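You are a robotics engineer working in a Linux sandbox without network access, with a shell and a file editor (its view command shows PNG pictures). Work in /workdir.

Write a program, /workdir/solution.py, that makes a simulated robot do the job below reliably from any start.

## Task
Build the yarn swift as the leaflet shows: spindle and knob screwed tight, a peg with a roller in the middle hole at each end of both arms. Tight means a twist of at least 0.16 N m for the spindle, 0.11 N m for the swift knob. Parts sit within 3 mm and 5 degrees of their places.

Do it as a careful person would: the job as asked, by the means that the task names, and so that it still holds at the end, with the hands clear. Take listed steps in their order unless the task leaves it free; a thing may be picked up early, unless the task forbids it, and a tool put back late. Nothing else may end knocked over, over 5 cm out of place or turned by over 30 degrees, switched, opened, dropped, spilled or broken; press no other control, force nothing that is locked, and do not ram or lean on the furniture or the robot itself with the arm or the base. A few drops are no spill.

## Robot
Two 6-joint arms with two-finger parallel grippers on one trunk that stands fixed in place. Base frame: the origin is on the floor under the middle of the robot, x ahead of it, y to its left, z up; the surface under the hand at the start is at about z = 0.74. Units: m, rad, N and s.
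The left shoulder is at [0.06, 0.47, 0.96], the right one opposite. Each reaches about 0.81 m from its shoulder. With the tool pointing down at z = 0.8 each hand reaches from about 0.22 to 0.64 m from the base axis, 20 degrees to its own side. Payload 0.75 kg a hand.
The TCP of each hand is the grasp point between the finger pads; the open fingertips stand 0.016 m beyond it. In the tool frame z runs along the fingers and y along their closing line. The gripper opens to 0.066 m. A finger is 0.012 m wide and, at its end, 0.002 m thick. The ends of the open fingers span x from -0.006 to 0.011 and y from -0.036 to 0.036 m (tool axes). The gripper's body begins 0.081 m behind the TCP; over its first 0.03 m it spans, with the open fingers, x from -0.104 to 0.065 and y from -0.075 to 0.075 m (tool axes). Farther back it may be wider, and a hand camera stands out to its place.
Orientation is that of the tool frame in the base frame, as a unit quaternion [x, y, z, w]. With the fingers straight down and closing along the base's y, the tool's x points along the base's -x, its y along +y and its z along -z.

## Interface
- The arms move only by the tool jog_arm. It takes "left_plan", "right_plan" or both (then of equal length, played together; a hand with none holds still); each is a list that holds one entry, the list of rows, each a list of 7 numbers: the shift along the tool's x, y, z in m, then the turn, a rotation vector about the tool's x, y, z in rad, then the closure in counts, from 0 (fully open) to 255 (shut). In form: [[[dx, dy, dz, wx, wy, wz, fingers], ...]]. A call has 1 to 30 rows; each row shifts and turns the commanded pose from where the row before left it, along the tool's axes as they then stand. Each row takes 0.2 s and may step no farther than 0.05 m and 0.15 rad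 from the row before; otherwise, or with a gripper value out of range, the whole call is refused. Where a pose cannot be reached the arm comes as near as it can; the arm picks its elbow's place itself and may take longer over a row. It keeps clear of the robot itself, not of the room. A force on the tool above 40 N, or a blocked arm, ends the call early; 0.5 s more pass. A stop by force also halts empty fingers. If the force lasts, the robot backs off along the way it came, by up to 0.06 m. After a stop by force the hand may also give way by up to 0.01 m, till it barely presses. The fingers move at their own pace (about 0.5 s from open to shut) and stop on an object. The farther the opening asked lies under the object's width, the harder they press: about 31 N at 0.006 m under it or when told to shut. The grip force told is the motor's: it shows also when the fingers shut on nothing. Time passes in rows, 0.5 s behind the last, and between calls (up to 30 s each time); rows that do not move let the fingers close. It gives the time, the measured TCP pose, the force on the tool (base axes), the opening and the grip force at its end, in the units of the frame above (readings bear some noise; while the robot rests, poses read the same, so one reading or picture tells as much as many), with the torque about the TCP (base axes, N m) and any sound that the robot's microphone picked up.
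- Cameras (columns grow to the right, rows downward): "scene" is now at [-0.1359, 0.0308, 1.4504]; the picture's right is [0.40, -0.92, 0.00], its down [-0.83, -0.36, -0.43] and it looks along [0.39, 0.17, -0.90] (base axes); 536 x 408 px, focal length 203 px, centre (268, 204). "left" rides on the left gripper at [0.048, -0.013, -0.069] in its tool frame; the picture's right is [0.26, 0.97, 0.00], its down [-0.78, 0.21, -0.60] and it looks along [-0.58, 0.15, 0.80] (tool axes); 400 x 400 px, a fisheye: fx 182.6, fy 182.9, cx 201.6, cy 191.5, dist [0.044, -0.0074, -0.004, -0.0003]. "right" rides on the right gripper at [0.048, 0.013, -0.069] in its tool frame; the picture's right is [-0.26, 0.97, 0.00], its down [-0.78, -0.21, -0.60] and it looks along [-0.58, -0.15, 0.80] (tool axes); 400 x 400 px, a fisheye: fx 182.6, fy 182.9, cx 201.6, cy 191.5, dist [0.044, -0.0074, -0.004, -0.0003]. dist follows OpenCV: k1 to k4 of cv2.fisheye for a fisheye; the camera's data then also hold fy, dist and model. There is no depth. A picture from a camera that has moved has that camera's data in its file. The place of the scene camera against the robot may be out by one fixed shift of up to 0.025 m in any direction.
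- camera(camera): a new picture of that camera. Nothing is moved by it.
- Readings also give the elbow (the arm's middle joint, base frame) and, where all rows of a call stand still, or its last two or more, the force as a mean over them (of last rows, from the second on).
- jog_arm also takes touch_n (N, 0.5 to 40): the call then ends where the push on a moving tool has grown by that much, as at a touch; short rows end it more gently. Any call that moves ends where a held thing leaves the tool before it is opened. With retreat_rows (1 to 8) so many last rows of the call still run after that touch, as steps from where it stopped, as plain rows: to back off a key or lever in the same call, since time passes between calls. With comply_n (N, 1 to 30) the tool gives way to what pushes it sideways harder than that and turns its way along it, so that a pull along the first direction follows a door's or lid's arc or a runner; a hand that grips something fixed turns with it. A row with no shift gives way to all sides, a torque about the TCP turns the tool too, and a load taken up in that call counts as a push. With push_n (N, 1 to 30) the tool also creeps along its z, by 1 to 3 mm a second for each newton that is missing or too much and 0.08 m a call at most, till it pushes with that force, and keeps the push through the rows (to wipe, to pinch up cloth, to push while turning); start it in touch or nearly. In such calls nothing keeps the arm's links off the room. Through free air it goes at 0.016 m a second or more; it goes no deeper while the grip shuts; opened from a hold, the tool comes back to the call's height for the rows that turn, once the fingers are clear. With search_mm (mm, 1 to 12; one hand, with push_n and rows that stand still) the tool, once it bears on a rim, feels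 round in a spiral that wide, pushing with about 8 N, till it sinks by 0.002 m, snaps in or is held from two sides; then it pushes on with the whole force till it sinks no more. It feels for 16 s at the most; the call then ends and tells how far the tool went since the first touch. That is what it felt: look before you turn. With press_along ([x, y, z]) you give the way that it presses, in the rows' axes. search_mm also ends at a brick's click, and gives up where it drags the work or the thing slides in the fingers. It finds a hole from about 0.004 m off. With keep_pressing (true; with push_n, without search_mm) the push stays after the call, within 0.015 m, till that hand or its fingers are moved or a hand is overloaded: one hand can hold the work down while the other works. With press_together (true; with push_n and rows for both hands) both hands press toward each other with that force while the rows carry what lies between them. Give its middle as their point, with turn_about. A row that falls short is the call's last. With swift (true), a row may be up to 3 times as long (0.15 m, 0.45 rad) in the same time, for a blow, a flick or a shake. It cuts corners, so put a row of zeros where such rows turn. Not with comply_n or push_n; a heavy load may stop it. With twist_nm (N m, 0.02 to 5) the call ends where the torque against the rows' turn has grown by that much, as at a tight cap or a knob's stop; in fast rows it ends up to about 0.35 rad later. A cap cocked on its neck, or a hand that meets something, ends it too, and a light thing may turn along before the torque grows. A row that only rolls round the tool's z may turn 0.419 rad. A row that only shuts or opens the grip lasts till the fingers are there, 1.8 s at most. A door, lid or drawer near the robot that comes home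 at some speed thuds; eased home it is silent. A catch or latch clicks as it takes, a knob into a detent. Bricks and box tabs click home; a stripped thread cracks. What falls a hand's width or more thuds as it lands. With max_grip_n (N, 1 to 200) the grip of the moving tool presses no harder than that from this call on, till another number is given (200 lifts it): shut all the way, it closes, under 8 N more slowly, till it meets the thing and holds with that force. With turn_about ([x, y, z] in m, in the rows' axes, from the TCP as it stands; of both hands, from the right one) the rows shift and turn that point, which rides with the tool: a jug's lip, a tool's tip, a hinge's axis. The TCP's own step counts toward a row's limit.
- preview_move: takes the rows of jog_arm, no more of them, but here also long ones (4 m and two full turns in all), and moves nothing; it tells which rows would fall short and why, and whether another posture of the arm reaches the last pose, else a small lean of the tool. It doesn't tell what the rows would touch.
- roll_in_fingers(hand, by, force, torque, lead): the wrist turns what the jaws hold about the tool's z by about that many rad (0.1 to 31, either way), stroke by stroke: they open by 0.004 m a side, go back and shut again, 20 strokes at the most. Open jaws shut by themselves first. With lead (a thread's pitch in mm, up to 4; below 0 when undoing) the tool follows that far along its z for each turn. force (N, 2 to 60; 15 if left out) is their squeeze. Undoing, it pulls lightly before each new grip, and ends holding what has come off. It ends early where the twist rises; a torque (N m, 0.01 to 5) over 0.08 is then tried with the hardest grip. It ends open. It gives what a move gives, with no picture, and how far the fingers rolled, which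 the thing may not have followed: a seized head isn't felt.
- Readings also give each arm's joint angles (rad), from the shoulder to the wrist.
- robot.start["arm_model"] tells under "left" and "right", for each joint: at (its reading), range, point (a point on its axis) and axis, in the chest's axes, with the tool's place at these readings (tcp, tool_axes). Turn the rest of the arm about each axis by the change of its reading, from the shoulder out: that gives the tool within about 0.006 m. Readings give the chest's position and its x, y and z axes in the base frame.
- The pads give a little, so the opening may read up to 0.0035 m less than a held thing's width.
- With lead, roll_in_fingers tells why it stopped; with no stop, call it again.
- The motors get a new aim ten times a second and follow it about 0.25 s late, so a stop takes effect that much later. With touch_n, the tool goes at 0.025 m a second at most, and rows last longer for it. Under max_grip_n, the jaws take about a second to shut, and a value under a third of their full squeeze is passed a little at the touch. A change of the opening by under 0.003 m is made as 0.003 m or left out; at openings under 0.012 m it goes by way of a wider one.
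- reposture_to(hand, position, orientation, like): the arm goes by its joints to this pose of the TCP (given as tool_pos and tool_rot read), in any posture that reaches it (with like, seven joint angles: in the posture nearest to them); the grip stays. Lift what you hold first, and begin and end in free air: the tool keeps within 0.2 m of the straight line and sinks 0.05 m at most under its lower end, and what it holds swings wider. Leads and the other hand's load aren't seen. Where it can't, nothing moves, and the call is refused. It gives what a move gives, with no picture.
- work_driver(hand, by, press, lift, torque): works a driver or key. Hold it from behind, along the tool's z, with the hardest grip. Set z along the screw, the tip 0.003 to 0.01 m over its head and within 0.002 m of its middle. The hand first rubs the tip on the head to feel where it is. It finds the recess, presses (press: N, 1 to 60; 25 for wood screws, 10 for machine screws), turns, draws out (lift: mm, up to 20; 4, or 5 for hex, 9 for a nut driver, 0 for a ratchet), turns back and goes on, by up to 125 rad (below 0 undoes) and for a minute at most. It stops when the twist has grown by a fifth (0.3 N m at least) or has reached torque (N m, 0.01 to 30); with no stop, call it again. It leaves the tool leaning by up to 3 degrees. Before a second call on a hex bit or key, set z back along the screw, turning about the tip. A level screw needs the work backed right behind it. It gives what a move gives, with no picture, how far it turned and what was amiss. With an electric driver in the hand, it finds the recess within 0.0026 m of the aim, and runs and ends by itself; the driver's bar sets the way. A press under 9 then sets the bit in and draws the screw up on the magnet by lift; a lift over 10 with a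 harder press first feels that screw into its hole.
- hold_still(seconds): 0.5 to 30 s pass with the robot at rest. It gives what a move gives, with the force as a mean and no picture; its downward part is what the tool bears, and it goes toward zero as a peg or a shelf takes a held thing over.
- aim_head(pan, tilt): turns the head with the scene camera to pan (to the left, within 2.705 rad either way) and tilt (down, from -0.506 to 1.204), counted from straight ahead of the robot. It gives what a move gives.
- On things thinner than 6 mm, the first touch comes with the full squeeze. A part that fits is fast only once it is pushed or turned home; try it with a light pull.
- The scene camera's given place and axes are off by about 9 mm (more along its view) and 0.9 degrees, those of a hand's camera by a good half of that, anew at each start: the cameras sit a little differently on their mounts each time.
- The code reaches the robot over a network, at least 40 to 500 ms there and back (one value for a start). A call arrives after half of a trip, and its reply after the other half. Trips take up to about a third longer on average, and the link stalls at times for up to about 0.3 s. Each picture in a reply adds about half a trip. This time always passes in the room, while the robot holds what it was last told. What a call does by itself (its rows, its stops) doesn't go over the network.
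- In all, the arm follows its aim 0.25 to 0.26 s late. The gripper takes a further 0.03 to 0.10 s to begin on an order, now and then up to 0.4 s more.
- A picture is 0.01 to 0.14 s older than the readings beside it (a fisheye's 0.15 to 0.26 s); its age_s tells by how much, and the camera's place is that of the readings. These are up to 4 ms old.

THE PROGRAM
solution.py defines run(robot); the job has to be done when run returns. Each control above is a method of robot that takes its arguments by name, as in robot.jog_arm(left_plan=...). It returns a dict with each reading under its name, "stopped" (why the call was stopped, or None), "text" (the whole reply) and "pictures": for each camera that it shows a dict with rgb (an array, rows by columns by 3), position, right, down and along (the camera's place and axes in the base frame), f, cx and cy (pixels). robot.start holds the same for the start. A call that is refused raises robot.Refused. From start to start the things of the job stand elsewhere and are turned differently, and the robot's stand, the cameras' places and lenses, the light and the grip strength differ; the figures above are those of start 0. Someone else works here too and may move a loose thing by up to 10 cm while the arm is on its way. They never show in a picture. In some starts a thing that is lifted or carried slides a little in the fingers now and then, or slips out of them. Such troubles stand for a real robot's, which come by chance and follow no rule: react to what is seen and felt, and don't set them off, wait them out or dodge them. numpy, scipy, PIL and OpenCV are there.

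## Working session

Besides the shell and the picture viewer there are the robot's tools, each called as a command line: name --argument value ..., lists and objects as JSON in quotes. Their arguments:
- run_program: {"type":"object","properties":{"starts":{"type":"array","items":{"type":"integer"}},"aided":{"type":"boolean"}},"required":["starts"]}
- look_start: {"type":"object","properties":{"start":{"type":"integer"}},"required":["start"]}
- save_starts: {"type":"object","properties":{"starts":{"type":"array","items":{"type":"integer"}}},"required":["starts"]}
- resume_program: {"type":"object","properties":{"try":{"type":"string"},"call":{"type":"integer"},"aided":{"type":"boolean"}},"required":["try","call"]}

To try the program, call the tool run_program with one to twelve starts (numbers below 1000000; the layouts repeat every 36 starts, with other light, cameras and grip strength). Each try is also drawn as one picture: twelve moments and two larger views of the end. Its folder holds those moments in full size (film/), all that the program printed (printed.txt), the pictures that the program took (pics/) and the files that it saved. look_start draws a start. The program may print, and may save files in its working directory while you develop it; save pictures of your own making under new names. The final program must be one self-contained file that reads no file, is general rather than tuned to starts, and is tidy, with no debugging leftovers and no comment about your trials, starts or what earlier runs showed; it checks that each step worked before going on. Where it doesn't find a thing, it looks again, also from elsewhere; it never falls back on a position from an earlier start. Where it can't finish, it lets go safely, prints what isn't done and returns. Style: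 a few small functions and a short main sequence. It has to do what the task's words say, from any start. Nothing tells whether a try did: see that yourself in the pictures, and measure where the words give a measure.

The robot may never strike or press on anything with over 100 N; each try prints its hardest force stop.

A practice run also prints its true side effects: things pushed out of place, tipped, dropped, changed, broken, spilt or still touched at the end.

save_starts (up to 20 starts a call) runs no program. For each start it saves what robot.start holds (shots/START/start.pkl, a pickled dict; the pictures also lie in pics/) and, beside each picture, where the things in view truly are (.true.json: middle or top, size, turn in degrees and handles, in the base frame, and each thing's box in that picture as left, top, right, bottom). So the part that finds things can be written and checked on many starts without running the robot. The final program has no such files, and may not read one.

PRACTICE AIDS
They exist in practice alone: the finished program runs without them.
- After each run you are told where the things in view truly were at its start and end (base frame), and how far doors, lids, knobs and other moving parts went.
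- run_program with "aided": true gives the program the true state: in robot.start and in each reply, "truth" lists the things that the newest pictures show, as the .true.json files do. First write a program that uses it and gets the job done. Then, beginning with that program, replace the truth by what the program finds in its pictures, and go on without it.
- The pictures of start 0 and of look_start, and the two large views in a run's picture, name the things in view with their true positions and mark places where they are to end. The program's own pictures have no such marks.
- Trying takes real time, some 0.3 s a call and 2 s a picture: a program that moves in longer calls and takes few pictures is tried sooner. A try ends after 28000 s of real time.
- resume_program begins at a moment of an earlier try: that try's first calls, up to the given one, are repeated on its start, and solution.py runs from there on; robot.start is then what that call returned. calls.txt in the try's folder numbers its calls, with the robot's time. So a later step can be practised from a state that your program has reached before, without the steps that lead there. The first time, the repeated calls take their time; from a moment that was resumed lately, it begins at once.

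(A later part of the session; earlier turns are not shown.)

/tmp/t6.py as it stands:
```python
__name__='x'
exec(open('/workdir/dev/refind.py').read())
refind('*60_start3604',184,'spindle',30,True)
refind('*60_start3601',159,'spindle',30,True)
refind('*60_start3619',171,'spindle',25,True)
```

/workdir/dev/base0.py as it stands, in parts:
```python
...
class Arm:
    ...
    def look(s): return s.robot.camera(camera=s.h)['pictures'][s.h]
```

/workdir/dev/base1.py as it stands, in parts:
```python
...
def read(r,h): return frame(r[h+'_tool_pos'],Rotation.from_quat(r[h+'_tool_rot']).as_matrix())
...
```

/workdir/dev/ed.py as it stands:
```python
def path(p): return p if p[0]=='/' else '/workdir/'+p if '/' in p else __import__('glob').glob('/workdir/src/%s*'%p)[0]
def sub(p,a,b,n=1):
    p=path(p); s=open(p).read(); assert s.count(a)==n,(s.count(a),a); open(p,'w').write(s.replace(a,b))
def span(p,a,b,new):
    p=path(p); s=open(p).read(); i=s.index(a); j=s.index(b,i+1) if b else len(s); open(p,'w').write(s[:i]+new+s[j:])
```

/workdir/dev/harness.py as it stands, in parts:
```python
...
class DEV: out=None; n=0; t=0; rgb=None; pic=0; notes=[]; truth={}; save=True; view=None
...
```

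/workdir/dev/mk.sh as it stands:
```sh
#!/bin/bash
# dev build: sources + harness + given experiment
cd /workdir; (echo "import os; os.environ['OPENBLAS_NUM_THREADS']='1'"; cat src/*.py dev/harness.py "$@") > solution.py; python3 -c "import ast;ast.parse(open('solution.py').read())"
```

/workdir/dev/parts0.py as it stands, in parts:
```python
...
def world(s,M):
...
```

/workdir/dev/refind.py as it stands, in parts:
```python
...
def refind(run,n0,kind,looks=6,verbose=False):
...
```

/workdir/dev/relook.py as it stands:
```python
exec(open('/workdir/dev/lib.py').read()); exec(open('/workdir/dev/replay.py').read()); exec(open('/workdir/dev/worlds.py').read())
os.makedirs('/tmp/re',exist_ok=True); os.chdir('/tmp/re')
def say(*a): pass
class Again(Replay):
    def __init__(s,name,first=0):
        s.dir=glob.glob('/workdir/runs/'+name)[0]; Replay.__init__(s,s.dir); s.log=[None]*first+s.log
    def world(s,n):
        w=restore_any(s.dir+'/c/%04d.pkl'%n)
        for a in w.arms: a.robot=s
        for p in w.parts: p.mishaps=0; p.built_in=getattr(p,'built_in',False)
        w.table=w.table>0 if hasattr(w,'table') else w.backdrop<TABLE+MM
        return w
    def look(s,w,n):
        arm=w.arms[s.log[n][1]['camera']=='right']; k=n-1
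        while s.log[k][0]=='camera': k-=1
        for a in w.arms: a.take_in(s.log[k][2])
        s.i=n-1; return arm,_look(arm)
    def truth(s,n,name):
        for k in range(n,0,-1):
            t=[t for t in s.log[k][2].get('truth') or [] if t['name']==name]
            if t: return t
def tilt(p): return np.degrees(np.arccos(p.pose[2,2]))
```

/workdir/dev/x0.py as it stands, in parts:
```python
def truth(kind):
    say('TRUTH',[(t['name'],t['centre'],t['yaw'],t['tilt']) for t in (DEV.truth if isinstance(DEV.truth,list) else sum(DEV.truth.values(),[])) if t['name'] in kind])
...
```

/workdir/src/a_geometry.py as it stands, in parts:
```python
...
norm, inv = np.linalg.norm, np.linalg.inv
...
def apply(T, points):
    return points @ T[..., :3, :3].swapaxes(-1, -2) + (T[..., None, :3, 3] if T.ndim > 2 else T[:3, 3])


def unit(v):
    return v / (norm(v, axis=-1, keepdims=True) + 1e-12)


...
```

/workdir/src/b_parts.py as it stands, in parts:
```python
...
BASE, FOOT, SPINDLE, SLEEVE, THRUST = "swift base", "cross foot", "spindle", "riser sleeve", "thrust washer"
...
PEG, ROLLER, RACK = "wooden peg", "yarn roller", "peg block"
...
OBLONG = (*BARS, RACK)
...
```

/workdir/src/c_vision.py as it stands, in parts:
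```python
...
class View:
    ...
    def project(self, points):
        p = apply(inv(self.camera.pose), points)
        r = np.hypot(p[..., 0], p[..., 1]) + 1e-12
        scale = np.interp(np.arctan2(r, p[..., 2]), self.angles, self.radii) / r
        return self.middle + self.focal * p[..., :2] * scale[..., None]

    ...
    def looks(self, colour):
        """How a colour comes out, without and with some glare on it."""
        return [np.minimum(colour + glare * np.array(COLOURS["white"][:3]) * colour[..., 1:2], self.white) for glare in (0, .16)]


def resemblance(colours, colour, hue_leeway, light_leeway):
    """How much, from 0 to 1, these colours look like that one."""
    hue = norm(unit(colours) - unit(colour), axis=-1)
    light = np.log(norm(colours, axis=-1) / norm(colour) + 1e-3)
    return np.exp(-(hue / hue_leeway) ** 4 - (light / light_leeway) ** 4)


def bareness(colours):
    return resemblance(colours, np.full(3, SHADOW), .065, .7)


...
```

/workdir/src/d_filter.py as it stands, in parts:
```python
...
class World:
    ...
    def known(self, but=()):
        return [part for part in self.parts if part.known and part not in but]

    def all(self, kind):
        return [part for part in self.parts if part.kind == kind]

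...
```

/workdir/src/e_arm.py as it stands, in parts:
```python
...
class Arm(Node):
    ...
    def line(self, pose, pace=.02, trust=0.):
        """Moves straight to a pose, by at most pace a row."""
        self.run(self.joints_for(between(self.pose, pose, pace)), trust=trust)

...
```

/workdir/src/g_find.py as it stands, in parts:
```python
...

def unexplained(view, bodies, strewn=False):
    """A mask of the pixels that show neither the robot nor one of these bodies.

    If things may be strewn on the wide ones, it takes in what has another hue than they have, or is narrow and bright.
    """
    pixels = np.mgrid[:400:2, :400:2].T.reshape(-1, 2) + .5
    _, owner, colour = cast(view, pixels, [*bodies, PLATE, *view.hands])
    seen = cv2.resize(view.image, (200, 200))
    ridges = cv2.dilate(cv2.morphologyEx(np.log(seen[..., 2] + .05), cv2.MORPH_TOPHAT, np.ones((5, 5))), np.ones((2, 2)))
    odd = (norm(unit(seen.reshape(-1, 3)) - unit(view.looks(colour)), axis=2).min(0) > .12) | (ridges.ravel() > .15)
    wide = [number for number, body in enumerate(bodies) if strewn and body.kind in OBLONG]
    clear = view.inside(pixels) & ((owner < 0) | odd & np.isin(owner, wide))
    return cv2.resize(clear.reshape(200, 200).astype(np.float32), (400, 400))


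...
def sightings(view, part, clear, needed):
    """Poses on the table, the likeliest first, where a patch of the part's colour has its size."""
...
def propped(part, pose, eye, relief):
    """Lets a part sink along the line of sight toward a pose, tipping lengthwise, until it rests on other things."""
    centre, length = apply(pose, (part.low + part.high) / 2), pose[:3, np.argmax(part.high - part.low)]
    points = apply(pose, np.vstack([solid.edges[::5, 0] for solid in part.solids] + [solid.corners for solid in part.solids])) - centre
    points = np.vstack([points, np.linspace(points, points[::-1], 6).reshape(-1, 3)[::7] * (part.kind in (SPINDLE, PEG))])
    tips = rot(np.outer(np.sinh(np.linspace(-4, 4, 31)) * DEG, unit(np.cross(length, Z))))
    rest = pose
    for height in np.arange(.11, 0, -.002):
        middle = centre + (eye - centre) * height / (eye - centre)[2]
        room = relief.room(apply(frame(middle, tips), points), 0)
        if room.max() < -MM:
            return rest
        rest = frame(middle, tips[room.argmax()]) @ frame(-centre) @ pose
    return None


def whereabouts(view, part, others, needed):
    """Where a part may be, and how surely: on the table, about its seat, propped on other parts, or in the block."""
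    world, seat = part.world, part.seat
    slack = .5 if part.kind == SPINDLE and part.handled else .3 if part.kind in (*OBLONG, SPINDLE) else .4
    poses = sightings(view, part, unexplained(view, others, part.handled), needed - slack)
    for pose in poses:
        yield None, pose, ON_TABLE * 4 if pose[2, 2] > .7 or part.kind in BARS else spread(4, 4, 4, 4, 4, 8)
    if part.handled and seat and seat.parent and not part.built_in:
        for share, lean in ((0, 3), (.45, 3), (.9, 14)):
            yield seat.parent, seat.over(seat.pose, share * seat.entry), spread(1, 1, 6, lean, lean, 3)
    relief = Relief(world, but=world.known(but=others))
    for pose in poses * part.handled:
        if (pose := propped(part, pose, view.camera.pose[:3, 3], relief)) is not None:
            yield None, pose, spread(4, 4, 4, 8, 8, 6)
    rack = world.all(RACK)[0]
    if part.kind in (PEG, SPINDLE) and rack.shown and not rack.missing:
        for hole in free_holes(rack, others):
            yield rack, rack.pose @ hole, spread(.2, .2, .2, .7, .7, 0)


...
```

View /workdir/view/sp3.png

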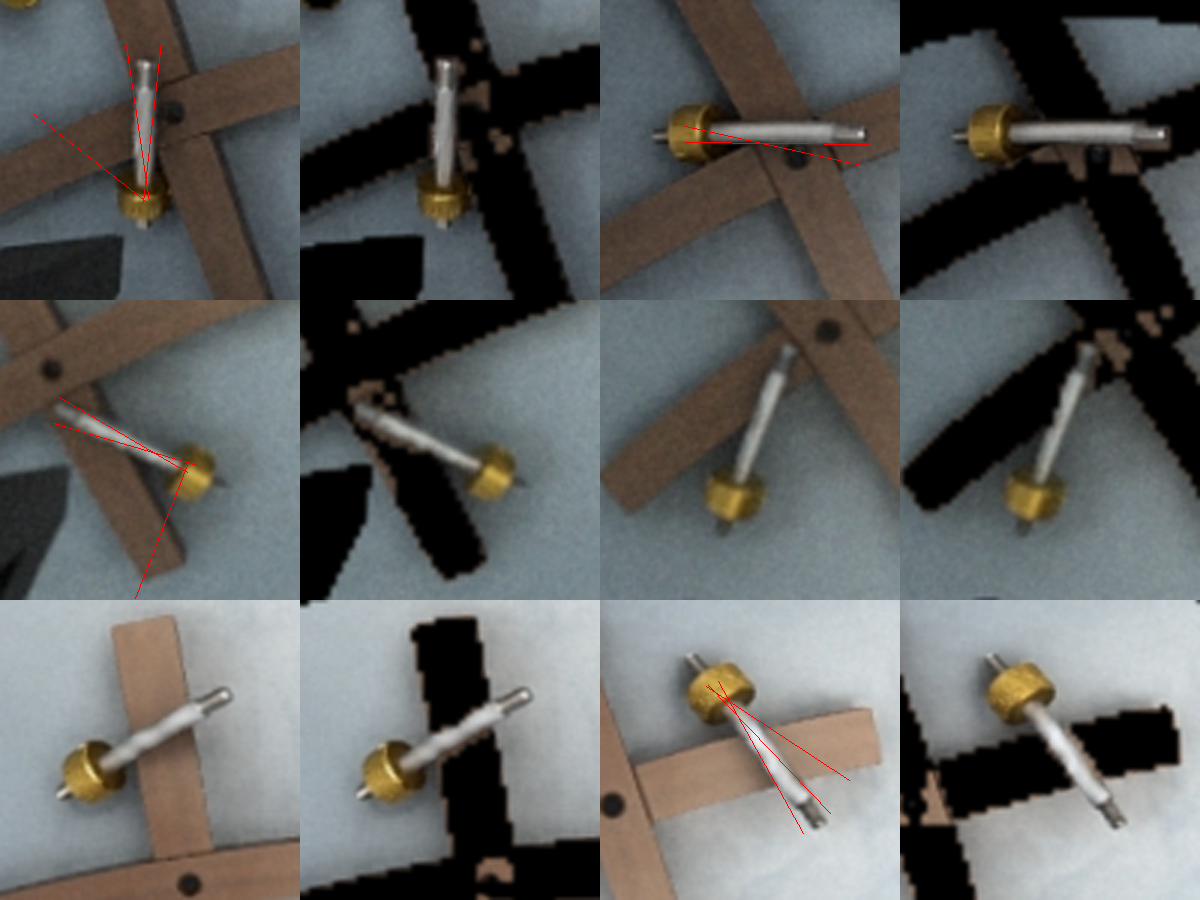

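```bash
cd /workdir && export OPENBLAS_NUM_THREADS=1 && cat src/b_*.py | sed -n 1,134p && cat > /tmp/t7.py <<'E'
__name__='x'
exec(open('/workdir/dev/refind.py').read())
ims=[]
for run,n in (('*60_start3604',218),('*60_start3601',216),('*60_start3619',202),('*60_start3601',167),('*60_start3619',177),('*60_start3604',190)):
        A=Again(run)
        w=A.world(n-1); p=w.all(SPINDLE)[0]; p.missing=True; arm,_=A.look(w,n); view=arm.view; others=[o for o in w.known(but=[p]) if not o.missing]
        clear=unexplained(view,others,True); poses=sightings(view,p,clear,.1)
        im=(DEV.rgb[...,::-1]*(.55+.45*clear[...,None])).astype(np.uint8).copy()
        for q in poses:
            a,b=(view.project(apply(q,np.array([[0,0,.026],[0,0,.104]])))).astype(int).tolist(); cv2.line(im,a,b,(0,0,255))
        ims.append(im); print(n,DEV.scores)
cv2.imwrite('/workdir/view/sp4.png',np.vstack([np.hstack(ims[i:i+3]) for i in (0,3)]))
E
python3 /tmp/t7.py
```

```text
# ---------------------------------------------------------------- shapes, in mm

# Red, green and blue of a top face over those of the table; then the shade of a side face.
COLOURS = dict(
    walnut=(.80, .57, .44, .45), pale=(1.53, 1.14, .76, .53), red=(1.3, .66, .47, .48),
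    black=(.55, .48, .44, .42), white=(1.72, 1.5, 1.35, .48), green=(.65, .97, .55, .46),
    yellow=(1.72, 1.37, .44, .57), brass=(1.3, .95, .4, .55), steel=(1.15, 1., .92, .7),
    peg=(1.5, 1.1, .72, .72), rack=(1.19, .79, .48, .55), finger=(.3, .27, .25, .9))


class Solid:
    """A convex body with its faces and with sample points along its edges."""

    def __init__(self, corners, colour, shade=1.0, step=1.5):
        self.corners = corners = np.array(corners, float) * MM
        self.colour = np.array(COLOURS[colour]) * [shade, shade, shade, 1]
        self.shiny = colour == "steel"
        hull = ConvexHull(corners)
        self.planes = np.unique(hull.equations.round(7), axis=0)
        normals, edges, long = hull.equations[:, :3], [], []
        for i, k in np.ndindex(hull.neighbors.shape):
            j = hull.neighbors[i, k]
            a, b = corners[np.delete(hull.simplices[i], k)]
            length = norm(b - a)
            if j > i and normals[i] @ normals[j] < .9995 and length > .3 * MM:
                n = int(np.ceil(length / (step * MM)))
                edges += [(a + (b - a) * (m + .5) / n, (b - a) / n, normals[i], normals[j]) for m in range(n)]
                long += [length > 90 * MM] * n
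        self.edges, self.long = np.array(edges), np.array(long)


def box(xs, ys, zs, colour, **more):
    return Solid(list(itertools.product(xs, ys, zs)), colour, **more)


def circles(profile, x=0):
    angles = np.arange(32) * np.pi / 16
    return [(x + d / 2 * np.cos(a), d / 2 * np.sin(a), z) for d, z in profile for a in angles]


def lathe(profile, colour, **more):
    """A round body from (diameter, height) pairs."""
    return Solid(circles(profile), colour, **more)


def rod(diameter, low, high, colour, **more):
    return lathe([(diameter, low), (diameter, high)], colour, **more)


class Bore(Solid):
    """A dark upright hole, or the paler lip around one."""

    def __init__(self, diameter, low, high, colour, x=0, lip=False):
        super().__init__(circles([(diameter, low), (diameter, high)], x), colour, shade=.65 if lip else .33)
        self.radius, self.ends = diameter / 2 * MM, np.array([(x, 0, low), (x, 0, high)]) * MM
        self.through = not (x or lip)
        heights = self.edges[:, 0, 2] / MM
        rim = (heights > high - .01) | (heights < low + .01) & self.through
        self.edges, self.long = self.edges[rim], self.long[rim]
        self.edges[:, 2], self.edges[:, 3] = Z, -Z


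def chamfered_bore(low, high, colour, diameter=10.8, lip=1.):
    return [Bore(diameter + 2 * lip, high - lip, high, colour, lip=True), Bore(diameter, low + lip, high - lip, colour)]


def bar(length, colour, notch_up, peg_holes=()):
    def level(z):
        return z if notch_up else 20 - z

    end = length / 2
    cheek = [(14.3, 10), (14.3, 18.5), (15.8, 20), (end, 20), (end, 10)]
    return [box((-end, end), (-14, 14), (level(0), 10), colour),
            *[Solid([(side * x, y, level(z)) for x, z in cheek for y in (-14, 14)], colour) for side in (-1, 1)],
            *([Bore(10.8, 1, 9, colour)] if notch_up else chamfered_bore(10, 20, colour)),
            *[Bore(10.4, 5, 19, colour, side * x) for x in peg_holes for side in (-1, 1)]]


def fingers(opening):
    """The two fingers in the tool frame."""
    shape = [(-1.4, 0, 16.9), (8.5, 0, 16.9), (-1.4, 1.6, 16.9), (8.5, 1.6, 16.9),
             (-29.4, 7.8, -60), (23.5, 7.8, -60), (-29.4, 20, -60), (23.5, 36, -60)]
    return [Solid([(x, side * (opening / MM / 2 + y), z) for x, y, z in shape], "finger") for side in (-1, 1)]


def knuckles(opening):
    """The bulges at the fingers' roots, which also hide part of the picture."""
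    shape = [(x, y, z) for x, z in ((13, -16), (33, -45), (33, -75), (0, -75)) for y in (5, 45)]
    return [Solid([(x, side * (opening / MM / 2 + y), z) for x, y, z in shape], "finger", step=99) for side in (-1, 1)]


BASE, FOOT, SPINDLE, SLEEVE, THRUST = "swift base", "cross foot", "spindle", "riser sleeve", "thrust washer"
PALE, RED, WASHER, KNOB = "pale arm", "red arm", "top washer", "swift knob"
PEG, ROLLER, RACK = "wooden peg", "yarn roller", "peg block"
BARS = (BASE, FOOT, PALE, RED)
OBLONG = (*BARS, RACK)
RACK_HOLES = (-45, 0, 45, 90, -90)  # the last one is the spindle's
SHAPES = {
    BASE: bar(260, "walnut", True),
    FOOT: bar(260, "walnut", False),
    PALE: bar(390, "pale", True, (120, 150, 180)),
    RED: bar(390, "red", False, (120, 150, 180)),
    SPINDLE: [rod(28, 18, 34, "brass"), lathe([(6, 3), (7.6, 4), (7.6, 18)], "steel"), rod(10, 34, 89.3, "steel"),
              lathe([(7.6, 89.3), (7.6, 103), (5.6, 104)], "steel")],
    SLEEVE: [rod(26, 0, 20, "black"), *chamfered_bore(0, 20, "black")],
    THRUST: [rod(44, 0, 8, "white"), Bore(11, 1, 7, "white")],
    WASHER: [rod(26, 0, 8, "green"), *chamfered_bore(0, 8, "green")],
    KNOB: [lathe([(34, 0), (34, 12.5), (32.5, 15), (25, 20)], "walnut", shade=1.1), rod(10, -.1, 12, "walnut", shade=.35)],
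    PEG: [lathe([(7.5, 0), (9.9, 1.5), (9.9, 83.5), (7.5, 85)], "peg")],
    ROLLER: [lathe([(21, 45), (32, 48), (32, 50)], "yellow"), rod(21, 5, 45, "yellow"),
             lathe([(32, 0), (32, 2), (21, 5)], "yellow"), *chamfered_bore(0, 50, "yellow", 11, 1.4)],
    RACK: [box((-110, 110), (-30, 30), (0, 22), "rack")],
}


class Body:
    """Solids that move as one."""

    parent, missing, built_in = None, False, False

    def __init__(self, solids, pose=None):
        self.solids = solids
        corners = np.vstack([solid.corners for solid in solids])
        self.low, self.high = corners.min(0), corners.max(0)
        self.bounds = np.c_[np.vstack([np.eye(3), -np.eye(3)]), np.r_[-self.high, self.low]]
        if pose is not None:
            self.pose = pose


PALM = box((-104, 65), (-75, 75), (-240, -66), "finger", step=999)
PLATE = Body([box((-240, 183), (-600, 600), (770, 832), "black", step=999)], np.eye(4))
MOUNTS = Body([box((-100, 170), (y - 110, y + 110), (832, 1050), "black", step=999) for y in (-470, 470)], np.eye(4))


218 [0.26, 0.25, 0.25]
216 [0.28, 0.27, 0.26]
202 [0.37, 0.35, 0.35]
167 [0.39, 0.39, 0.36]
177 [0.27, 0.25, 0.25]
190 [0.2, 0.19, 0.19]
```

View /workdir/view/sp4.png

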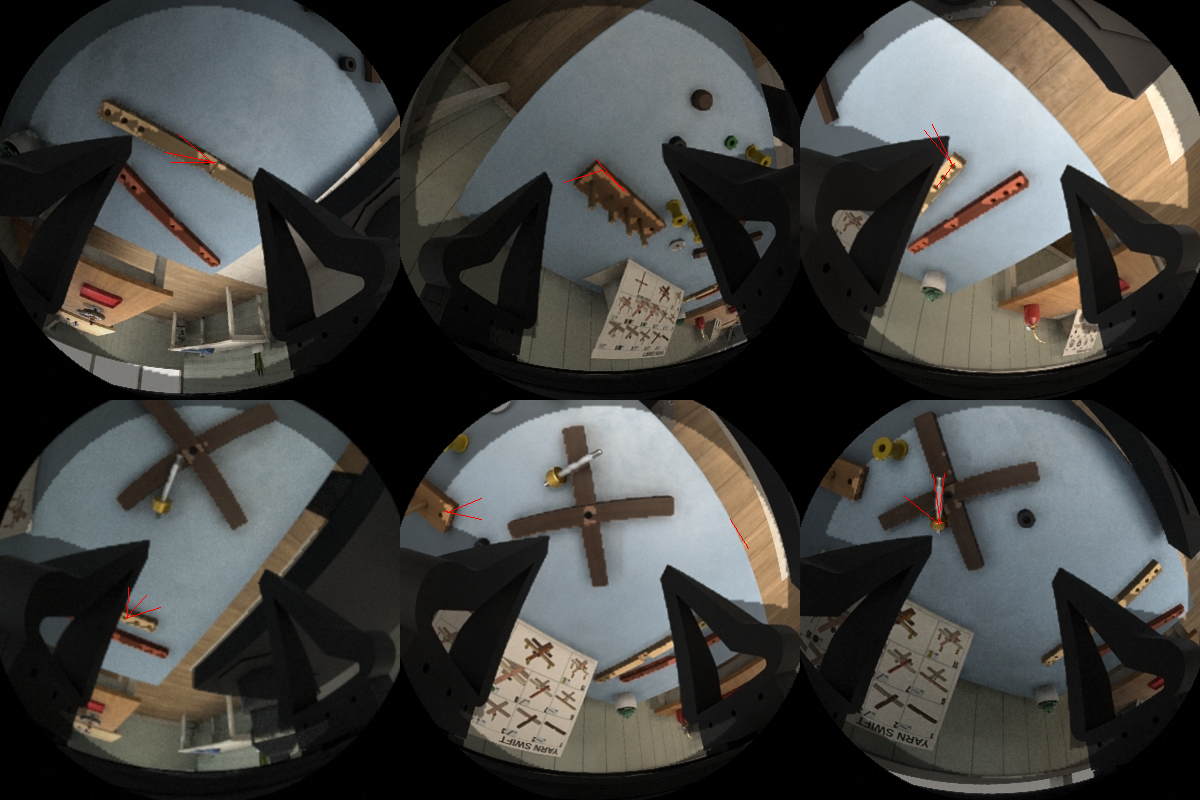

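```bash
cd /workdir && export OPENBLAS_NUM_THREADS=1 && cat > /tmp/t8.py <<'E'
__name__='x'
exec(open('/workdir/dev/refind.py').read())
ims=[]
for run,n in (('*60_start3601',167),('*60_start3619',177),('*60_start3604',190),('*60_start3604',192)):
        A=Again(run)
        w=A.world(n-1); p=w.all(SPINDLE)[0]; p.missing=True; arm,_=A.look(w,n); view=arm.view; others=[o for o in w.known(but=[p]) if not o.missing]
        clear=unexplained(view,others,True); part=p
        colour, bare = part.solids[0].colour[:3], bareness(view.image)
        hue_leeway = .07 + .25 * norm(unit(colour) - unit(np.ones(3)))
        coloured = np.max([resemblance(view.image, look, hue_leeway, .48) for look in view.looks(colour)], 0)
        uneven = cv2.morphologyEx(np.log(view.image.mean(2) + .05), cv2.MORPH_GRADIENT, np.ones((3, 3)))
        layers = np.dstack([coloured, 1 - bare * np.interp(uneven, (.08, .2), (1, 0)), bare]) * clear[..., None]
        layers[..., 1:] += .5 - .5 * clear[..., None]
        tr=A.truth(n,SPINDLE)[0]; c=view.project(np.array(tr['centre'])).round().astype(int).clip(50,350)
        cut=lambda x: cv2.resize(x[c[1]-50:c[1]+50,c[0]-50:c[0]+50].astype(np.uint8),(250,250),interpolation=cv2.INTER_NEAREST)
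        ims.append(np.hstack([cut(DEV.rgb[...,::-1])]+[cut(np.dstack([layers[...,k]*255]*3)) for k in range(3)]))
        sub=view.image[c[1]-50:c[1]+50,c[0]-50:c[0]+50]; m=(sub[...,2]/sub[...,0]<.33)
        print(n,np.percentile(sub[m],[10,50,90],axis=0).round(2).tolist(),tr['tilt'])
cv2.imwrite('/workdir/view/sp5.png',np.vstack(ims))
E
python3 /tmp/t8.py
```

```text
167 [[0.62, 0.46, 0.16], [0.86, 0.62, 0.25], [1.29, 0.97, 0.42]] 78
177 [[0.34, 0.22, 0.07], [0.56, 0.39, 0.15], [0.96, 0.71, 0.31]] 66
190 [[0.31, 0.18, 0.04], [0.6, 0.39, 0.13], [1.05, 0.74, 0.31]] 66
192 [[0.24, 0.13, 0.03], [0.72, 0.51, 0.2], [1.21, 0.87, 0.37]] 66
```

View /workdir/view/sp5.png

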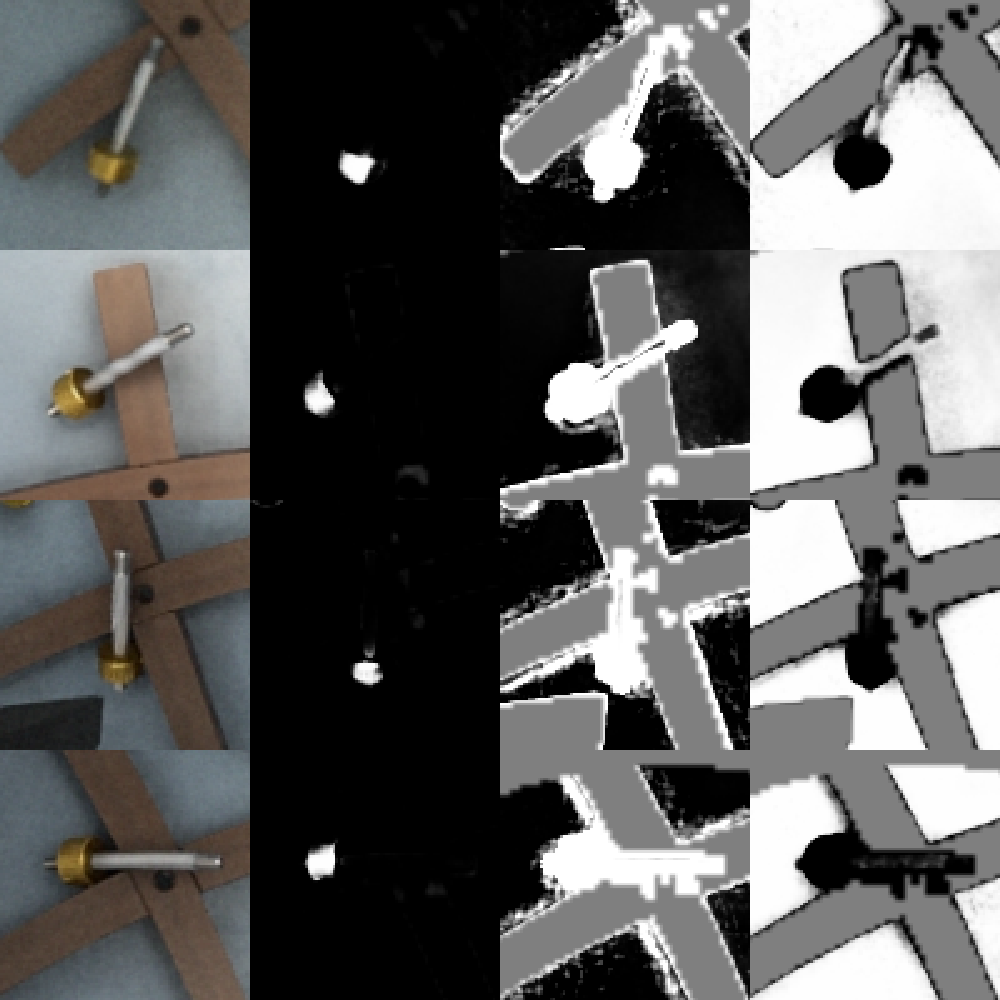

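```bash
cd /workdir && export OPENBLAS_NUM_THREADS=1 && python3 - <<'E'
exec(open('dev/ed.py').read())
sub('g_',"""    slack = .5 if part.kind == SPINDLE and part.handled else .3 if part.kind in (*OBLONG, SPINDLE) else .4
    poses = sightings(view, part, unexplained(view, others, part.handled), needed - slack)
""","""    slack = .3 if part.kind in OBLONG or part.kind == SPINDLE and not part.handled else .4
    poses = sightings(view, part, unexplained(view, others, part.handled and part.kind), needed - slack)
""")
sub('g_','''def unexplained(view, bodies, strewn=False):
    """A mask of the pixels that show neither the robot nor one of these bodies.

    If things may be strewn on the wide ones, it takes in what has another hue than they have, or is narrow and bright.
''','''def unexplained(view, bodies, strewn=None):
    """A mask of the pixels that show neither the robot nor one of these bodies.

    If a kind of part may be strewn on the wide ones, it takes in what has another hue or, for a peg, is narrow and bright.
''')
sub('g_',"| (ridges.ravel() > .15)","| (ridges.ravel() > .15) & (strewn == PEG)")
sub('g_',"""    coloured = np.max([resemblance(view.image, look, hue_leeway, .48) for look in view.looks(colour)], 0)
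""","""    looks = view.looks(colour) + [.6 * colour] * (part.kind == SPINDLE and part.handled)
    coloured = np.max([resemblance(view.image, look, hue_leeway, .48) for look in looks], 0)
""")
E
bash dev/mk.sh; sed -i 's/unexplained(view,others,True)/unexplained(view,others,SPINDLE)/' /tmp/t5.py; python3 /tmp/t5.py > /tmp/a.txt & python3 /tmp/t6.py; wait; cat /tmp/a.txt
```

```text
   214 SPOT spindle [0.36, 0.35, 0.35] 20.72873829206486 0.7674002235427322 [432. 266. 752.] [0.86, 0.78] True
   248 SPOT spindle [0.33, 0.32, 0.32] 21.83055212703855 0.7780514199465597 [446. 310. 751.] [0.73, 0.98] True
3604 184 spindle - - - - - - - - - - - 18mm/17° - - - - - - - - - - - - - - !43mm/16° - - - cpu 1.2
   165 SPOT spindle [0.48, 0.45, 0.41] 26.26807503544419 0.734771837472554 [418. 234. 759.] [0.94, 0.94] True
   167 SPOT spindle [0.48, 0.48, 0.45] 32.13336457705107 0.7271099237788214 [417. 233. 762.] [0.96, 0.88] True
   181 SPOT spindle [0.45, 0.44, 0.41] 20.66172531339625 0.734063522462428 [419. 236. 750.] [0.95, 0.92] True
   183 SPOT spindle [0.5, 0.47, 0.42] 29.93443747784621 0.7882501355535999 [413. 232. 759.] [0.98, 0.86] True
   207 SPOT spindle [0.48, 0.46, 0.44] 27.35278884193285 0.7691738171609508 [417. 235. 751.] [0.96, 0.89] True
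   209 SPOT spindle [0.43, 0.42, 0.41] 29.9303168022588 0.7599177328997245 [417. 236. 750.] [0.96, 0.9] True
   223 SPOT spindle [0.49, 0.46, 0.45] 25.898264436911546 0.8584105561614032 [418. 235. 752.] [0.96, 0.94] True
   229 SPOT spindle [0.51, 0.43, 0.43] 22.78696177280524 0.771342771150858 [404. 286. 750.] [0.76, 0.69] False
3601 159 spindle 7mm/3° 7mm/1° - - - - - 13mm/4° 5mm/4° - - - - - - - - - - 12mm/4° 12mm/5° - - - - - 11mm/6° - - - cpu 1.0
   177 SPOT spindle [0.4, 0.38, 0.37] 29.380086152844456 0.7070841535574086 [388.  78. 751.] [0.88, 0.85] True
   191 SPOT spindle [0.4, 0.38, 0.38] 24.986824057395864 0.7636499898677975 [386.  77. 750.] [0.84, 0.88] True
   194 SPOT spindle [0.41, 0.39, 0.37] 33.144773714325076 0.7508802007727269 [388.  79. 750.] [0.82, 0.95] True
   196 SPOT spindle [0.35, 0.34, 0.32] 24.75426412915941 0.7450119391832744 [390.  80. 749.] [0.79, 0.82] True
   220 SPOT spindle [0.41, 0.4, 0.4] 33.22439694635143 0.7696407054218425 [383.  74. 769.] [0.96, 0.77] True
   222 SPOT spindle [0.46, 0.42, 0.42] 28.547778241805624 0.8309474996927124 [387.  79. 767.] [0.91, 0.9] True
3619 171 spindle 17mm/17° - - - - - 17mm/17° 17mm/17° 18mm/15° - - - - - - - - - - 10mm/14° 5mm/7° cpu 0.8
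*60_start3604 190 [0.32, 0.31, 0.3] ['98° 30/0.33 d0.57', '96° 27/0.49 d0.83', '99° 26/0.38 d0.75']
*60_start3604 192 [0.33, 0.33, 0.32] ['86° 32/0.69 d0.87', '92° 35/0.45 d0.86', '98° 33/0.36 d0.81']
*60_start3601 165 [0.48, 0.45, 0.41] ['81° 26/0.70 d0.94', '83° 27/0.80 d0.94', '77° 32/0.20 d0.70']
*60_start3601 167 [0.48, 0.48, 0.45] ['80° 32/0.68 d0.88', '78° 33/0.79 d0.88', '79° 29/0.58 d0.71']
*60_start3619 177 [0.4, 0.38, 0.37] ['82° 33/0.76 d0.89', '81° 33/0.79 d0.89', '84° 34/0.62 d0.84']
*60_start3619 179 [0.47, 0.43, 0.42] ['77° 29/0.71 d0.88', '90° 38/0.41 d0.85', '80° 36/0.47 d0.87']
```

```bash
cd /workdir && export OPENBLAS_NUM_THREADS=1 && python3 - <<'E'
exec(open('dev/ed.py').read())
sub('g_',"np.sinh(np.linspace(-4, 4, 31))","np.sinh(np.linspace(-4.3, 4.3, 41))")
E
bash dev/mk.sh; cat dev/harness.py dev/drop.py dev/xdrop.py dev/xbar.py; cat dev/relook.py; ls runs/060_start3604 runs/057_start3040; df -h /workdir | tail -1; du -sh runs
```

```text
# ================================================================ development harness
import pickle, os, time, sys, traceback
np.set_printoptions(precision=1, suppress=True, linewidth=200)
class DEV: out=None; n=0; t=0; rgb=None; pic=0; notes=[]; truth={}; save=True; view=None
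def say(*a):
    if DEV.out is None: DEV.out=open('log.txt','w')
    print('[%d %.0f]'%(DEV.n,DEV.t),*[round(float(x),3) if isinstance(x,(float,np.floating)) else x for x in a],file=DEV.out,flush=True)
def note(view,edges,found):
    if not DEV.save: return
    if DEV.view is not view: DEV.view=view; DEV.notes=[]
    DEV.notes.append((view.project(edges['point']),found)); k=3
    im=cv2.resize(((DEV.rgb/255.)**.8*255).astype(np.uint8)[:330,:,::-1],None,fx=k,fy=k,interpolation=cv2.INTER_CUBIC)
    for P,F in DEV.notes:
        for p,f in zip(np.round((P+.5)*k-.5).astype(int).tolist(),F): cv2.circle(im,p,1,(0,255,0) if f>.4 else (0,0,255),-1)
    os.makedirs('o',exist_ok=True); cv2.imwrite('o/%04d.jpg'%DEV.pic,im,[cv2.IMWRITE_JPEG_QUALITY,85])
class Logged:
    def __init__(s,robot):
        s._r=robot; s.start=robot.start; s.Refused=robot.Refused; s._f=open('log.pkl','wb'); s._keep('start',{},robot.start)
    def _keep(s,name,kw,r):
        DEV.t=r.get('t',DEV.t); r=dict(r)
        if name=='camera':
            c=kw['camera']; DEV.rgb=r['pictures'][c]['rgb']; DEV.pic=DEV.n
            r['pictures']={c:{**r['pictures'][c],'rgb':cv2.imencode('.png',DEV.rgb)[1]}}
        if r.get('truth'): DEV.truth=r['truth']
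        pickle.dump((name,kw,r),s._f); s._f.flush()
    def __getattr__(s,name):
        if name.startswith('_'): raise AttributeError(name)
        def call(**kw):
            r=getattr(s._r,name)(**kw); DEV.n+=1; s._keep(name,kw,r)
            more={k:v for k,v in kw.items() if not k.endswith('_plan')}
            extra=[l for l in r['text'].split('\n') if l and not l.startswith(('left_','right_','chest','head','t:','left joints','right joints','stopped'))]
            if name!='camera' and (more or extra or r['stopped']): say('CALL',name,more,r['stopped'],' | '.join(extra)[:500])
            return r
        return call
    def __reduce__(s): return (str,('robot',))
def mm(step): return np.r_[step[:3]/MM,step[3:]/DEG]
class Pick(pickle.Pickler):
    def persistent_id(s,o):
        if isinstance(o,Logged): return 'robot'
        if isinstance(o,type) and globals().get(o.__name__) is o and o.__module__==__name__: return 'class:'+o.__name__
        if isinstance(o,View): return 'none'
        if isinstance(o,np.ndarray) and o.shape==GRID and getattr(DEV,'share',0):
            f=os.path.abspath('c/map%08x.npy'%__import__('zlib').crc32(o.tobytes()))
            os.path.exists(f) or np.save(f,o if o.dtype==bool else o.astype(np.float32)); return 'map:'+f
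        if isinstance(o,list):
            for k,v in SHAPES.items():
                if v is o: return 'shape:'+k
class Unpick(pickle.Unpickler):
    def persistent_load(s,p):
        return s.robot if p=='robot' else None if p=='none' else np.load(p[4:]) if p[:4]=='map:' else globals()[p[6:]] if p[:5]=='class' else SHAPES[p[6:]]
def checkpoint(state,label=''):
    os.makedirs('c',exist_ok=True); say('CHECKPOINT',label)
    with open('c/%04d.pkl'%DEV.n,'wb') as f: Pick(f,1).dump(state)
def restore(path,robot):
    u=Unpick(open(path,'rb')); u.robot=robot; DEV.n=int(path[-8:-4]); return u.load()
def true_pose(t):
    if t['tilt']>45:
        R=rot(Z*t['yaw']*DEG)@rot(X*t['tilt']*DEG)
    else: R=rot(Z*t['yaw']*DEG)
    return frame(np.array(t['centre'])-R[:,2]*t['size'][2]/2,R)
def start_number(): return int(os.getcwd().split('start')[-1].split('_')[0])
def from_truth(world):
    ts=pickle.load(open('/workdir/dev/allt.pkl','rb'))[start_number()%36]
    for t in ts:
        p=next((p for p in world.all(t['name']) if not p.known),None)
        if p: p.put(None,true_pose(t),spread(2,2,.5,.5,.5,5) if p.kind==SPINDLE else ON_TABLE*.5); p.loose=p.kind==SPINDLE
    t=sorted([t for t in ts if t['name']==PEG],key=lambda t:t['centre'][1])[2]
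    world.all(RACK)[0].put(None,frame([*t['centre'][:2],TABLE],rot(Z*t['yaw']*DEG)),ON_TABLE)
    K={0:(.2,-.085),2:(.238,-.257),3:(.26,-.06),6:(.251,-.217),8:(.214,-.04)}
    if start_number()%36 in K: world.all(KNOB)[0].put(None,frame([*K[start_number()%36],TABLE]),ON_TABLE)
def report(world): say('SEEN',' '.join('%s:%.0f/%.2f'%(p.kind.split()[-1] if p.kind not in(PALE,RED,THRUST) else p.kind.split()[0],p.shown,p.found) for p in world.known() if p.shown>8))
_picture,_follow,_say=Arm.picture,World.follow,say
def _look(arm): arm.view=_picture(arm); return _follow(arm.world,arm.view)
def picture(self):
    os.makedirs('c',exist_ok=True)
    with open('c/%04d.pkl'%DEV.n,'wb') as f: Pick(f,1).dump(self.world)
    return _picture(self)
def follow(self,view):
    DEV.notes=[]; t=time.process_time(); r=_follow(self,view); report(self); say('  wobble',mm(view.camera.parent.local[:6]),'cpu',time.process_time()-t); return r
Arm.picture,World.follow=picture,follow
class Enough(BaseException): pass
DEV.bad=0; DEV.limit=12
def say(*a):
    _say(*a); DEV.bad+={'TROUBLE':1,'MISSING':.15,'RETRY':.4}.get(a[0] if isinstance(a[0],str) else '',0)
    if DEV.bad>DEV.limit: DEV.bad=0; raise Enough('too much trouble')

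def all_truth(): return DEV.truth if isinstance(DEV.truth,list) else sum(DEV.truth.values(),[])
def near_truth(p): return [(t['name'][:3],t['centre'],t['tilt']) if t['name']==PEG else t['tilt'] for t in all_truth() if t['name'] in(BASE,PALE) or t['name']==PEG and norm(t['centre'][:2]-p[:2])<.05]
def resume(robot,path):
    world=restore('/workdir/runs/'+path,robot)
    for A in world.arms: A.take_in(robot.start)
    return world
def run(robot):
    robot=Logged(robot); t0=time.time(); DEV.share=1
    if RESUME: world=resume(robot,RESUME)
    else: world=World(); Arm(world,robot,'left'); Arm(world,robot,'right')
    try:
        for step in STEPS[FIRST:LAST]:
            say('STEP',step.__name__,'real %.0f'%(time.time()-t0)); step(world); robot.camera(camera='scene'); checkpoint(world,'after '+step.__name__)
        stand_clear(world); robot.camera(camera='scene'); say('FINISHED','real %.0f'%(time.time()-t0))
    except (Exception,Enough) as e:
        say('FAILED',traceback.format_exc()[-900:] if not isinstance(e,(Trouble,DeadEnd,Enough)) else e); print('FAILED',e)
RESUME,FIRST,LAST=None,0,None

# ---- experiment support: the hand opens a little in mid-carry, to test what follows a slip
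DEV.rng=np.random.default_rng(start_number() if 'start' in os.getcwd() else 0); DEV.open_last=None; DEV.want=lambda part: False
_travel=travel; _getattr=Logged.__getattr__
def _patched(s,name):
    call=_getattr(s,name)
    if name!='jog_arm' or DEV.open_last is None: return call
    def opened(**kw):
        for row in next(iter(kw.values()))[0][-4:]: row[6]=DEV.open_last
        DEV.open_last=None; return call(**kw)
    return opened
Logged.__getattr__=_patched
def truth_of(arm,part):
    arm.robot.hold_still(seconds=1); arm.robot.camera(camera='scene')
    ts=[t for t in all_truth() if t['name']==part.kind]
    return min(ts,key=lambda t:norm(np.array(t['centre'][:2])-part.centre[:2])) if ts else None
def travel(arm,goal):
    part=arm.load
    if not (part and DEV.want(part) and len(way:=way_to(arm,goal))>4): return _travel(arm,goal)
    k=int(DEV.rng.integers(4,len(way)+1)); DEV.open_last=int(255*(1-(arm.opening+5*MM)/WIDE)); DEV.bad=-3
    try:
        arm.run(way[:k]); arm.send([arm.aim])
    finally:
        t=truth_of(arm,part); say('DROPPED',part.kind,k,len(way),(part.centre/MM).round(),t and (t['centre'],t['yaw'],t['tilt']))

_take=take; DEV.dropped=set(); DEV.armed=None
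def take(arm,part,hold,grasp):
    _take(arm,part,hold,grasp); n=part.world.parts.index(part)
    DEV.armed=part if n not in DEV.dropped and DEV.rng.random()<CHANCE.get(part.kind,.35) else None
def _want(part):
    if DEV.armed is part: DEV.armed=None; DEV.dropped.add(part.world.parts.index(part)); return True
DEV.want=_want; DEV.limit=6
CHANCE={BASE:.25,FOOT:.25,PALE:.25,RED:.25,PEG:.25,ROLLER:.25}

def rolled_drop(world,part,home,height):
    cost,arm,hold,grasp,_=route(part,home.pose); take(arm,part,hold,grasp)
    relief=Relief(world,but=[part])
    poses=np.array([raised(p,height) for yaw in np.arange(8)*np.pi/4 for p in free_places(part,relief,np.array([.4,.5]),2,yaw,70/90)])
    tools=np.vstack([twins(part,p)@inv(part.local) for p in poses]); c=strain(arm,tools,.05,relief); say('ROLLED',c.min())
    if c.min()>=NEVER: return
    go(arm,tools[c.argmin()]); arm.line(tools[c.argmin()]); arm.grip(.045); arm.line(withdrawn(arm.pose,.05),.045); arm.line(raised(arm.pose,.05))
    t=truth_of(arm,part); say('DROPPED rolled',part.kind,height,(part.centre/MM).round(),t and (t['centre'],t['yaw'],t['tilt']))
    part.put(None,resting(part,part.centre,heading(part.pose[:3,0])),ON_TABLE); part.missing=True
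def experiment(world):
    for i,kind in enumerate([RED,PALE,FOOT,RED,PALE,BASE,FOOT]):
        part=world.all(kind)[0]
        if part.pose[2,2]<.9: continue
        home=Seat(None,part.pose); part.seat=home; DEV.bad=0; DEV.limit=4
        say('TRIAL',i,kind)
        try:
            if i<3:
                cost,arm,hold,grasp,_=route(part,home.pose); persist(world,lambda: arm.load or find_missing(world) and take(arm,part,hold,grasp) or True)
                arm.line(raised(arm.pose,.09)); DEV.want=lambda p: True
                try: travel(arm,frame((0,-.22 if i<2 else .22,0))@arm.pose)
                except Trouble as e: back_off(world)
                DEV.want=lambda p: False
            else: rolled_drop(world,part,home,(.036,.045,.06)[(start_number()+i)%3])
            t=truth_of(world.arms[0],part)
            if t and t['tilt']>135: raise DeadEnd('upside down')
            bring(part,home); t=truth_of(world.arms[0],part); say('RECOVERED',kind,t and (t['centre'],t['yaw'],t['tilt']))
        except (Trouble,DeadEnd,Enough) as e:
            DEV.bad=0; say('TRIAL FAILED',kind,e); DEV.want=lambda p: False; back_off(world)
            if part.parent: return
            t=truth_of(world.arms[0],part)
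            if not t: return
            part.put(None,frame(t['centre'])@turned(Z,t['yaw']*DEG)@turned(X,t['tilt']*DEG)@frame(-.01*Z),ON_TABLE); part.missing=False
            world.backdrop=np.maximum(world.backdrop,heights_of([part])); part.known=False; part.shown=0
STEPS=[survey,experiment]
exec(open('/workdir/dev/lib.py').read()); exec(open('/workdir/dev/replay.py').read()); exec(open('/workdir/dev/worlds.py').read())
os.makedirs('/tmp/re',exist_ok=True); os.chdir('/tmp/re')
def say(*a): pass
class Again(Replay):
    def __init__(s,name,first=0):
        s.dir=glob.glob('/workdir/runs/'+name)[0]; Replay.__init__(s,s.dir); s.log=[None]*first+s.log
    def world(s,n):
        w=restore_any(s.dir+'/c/%04d.pkl'%n)
        for a in w.arms: a.robot=s
        for p in w.parts: p.mishaps=0; p.built_in=getattr(p,'built_in',False)
        w.table=w.table>0 if hasattr(w,'table') else w.backdrop<TABLE+MM
        return w
    def look(s,w,n):
        arm=w.arms[s.log[n][1]['camera']=='right']; k=n-1
        while s.log[k][0]=='camera': k-=1
        for a in w.arms: a.take_in(s.log[k][2])
        s.i=n-1; return arm,_look(arm)
    def truth(s,n,name):
        for k in range(n,0,-1):
            t=[t for t in s.log[k][2].get('truth') or [] if t['name']==name]
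            if t: return t
def tilt(p): return np.degrees(np.arccos(p.pose[2,2]))
runs/057_start3040:

runs/060_start3604:
c
calls.txt
film
film.png
log.pkl
log.txt
o
pics
printed.txt
solution.py
/dev/vda        252G  6.4G   75G   8% /
4.4G	runs
```

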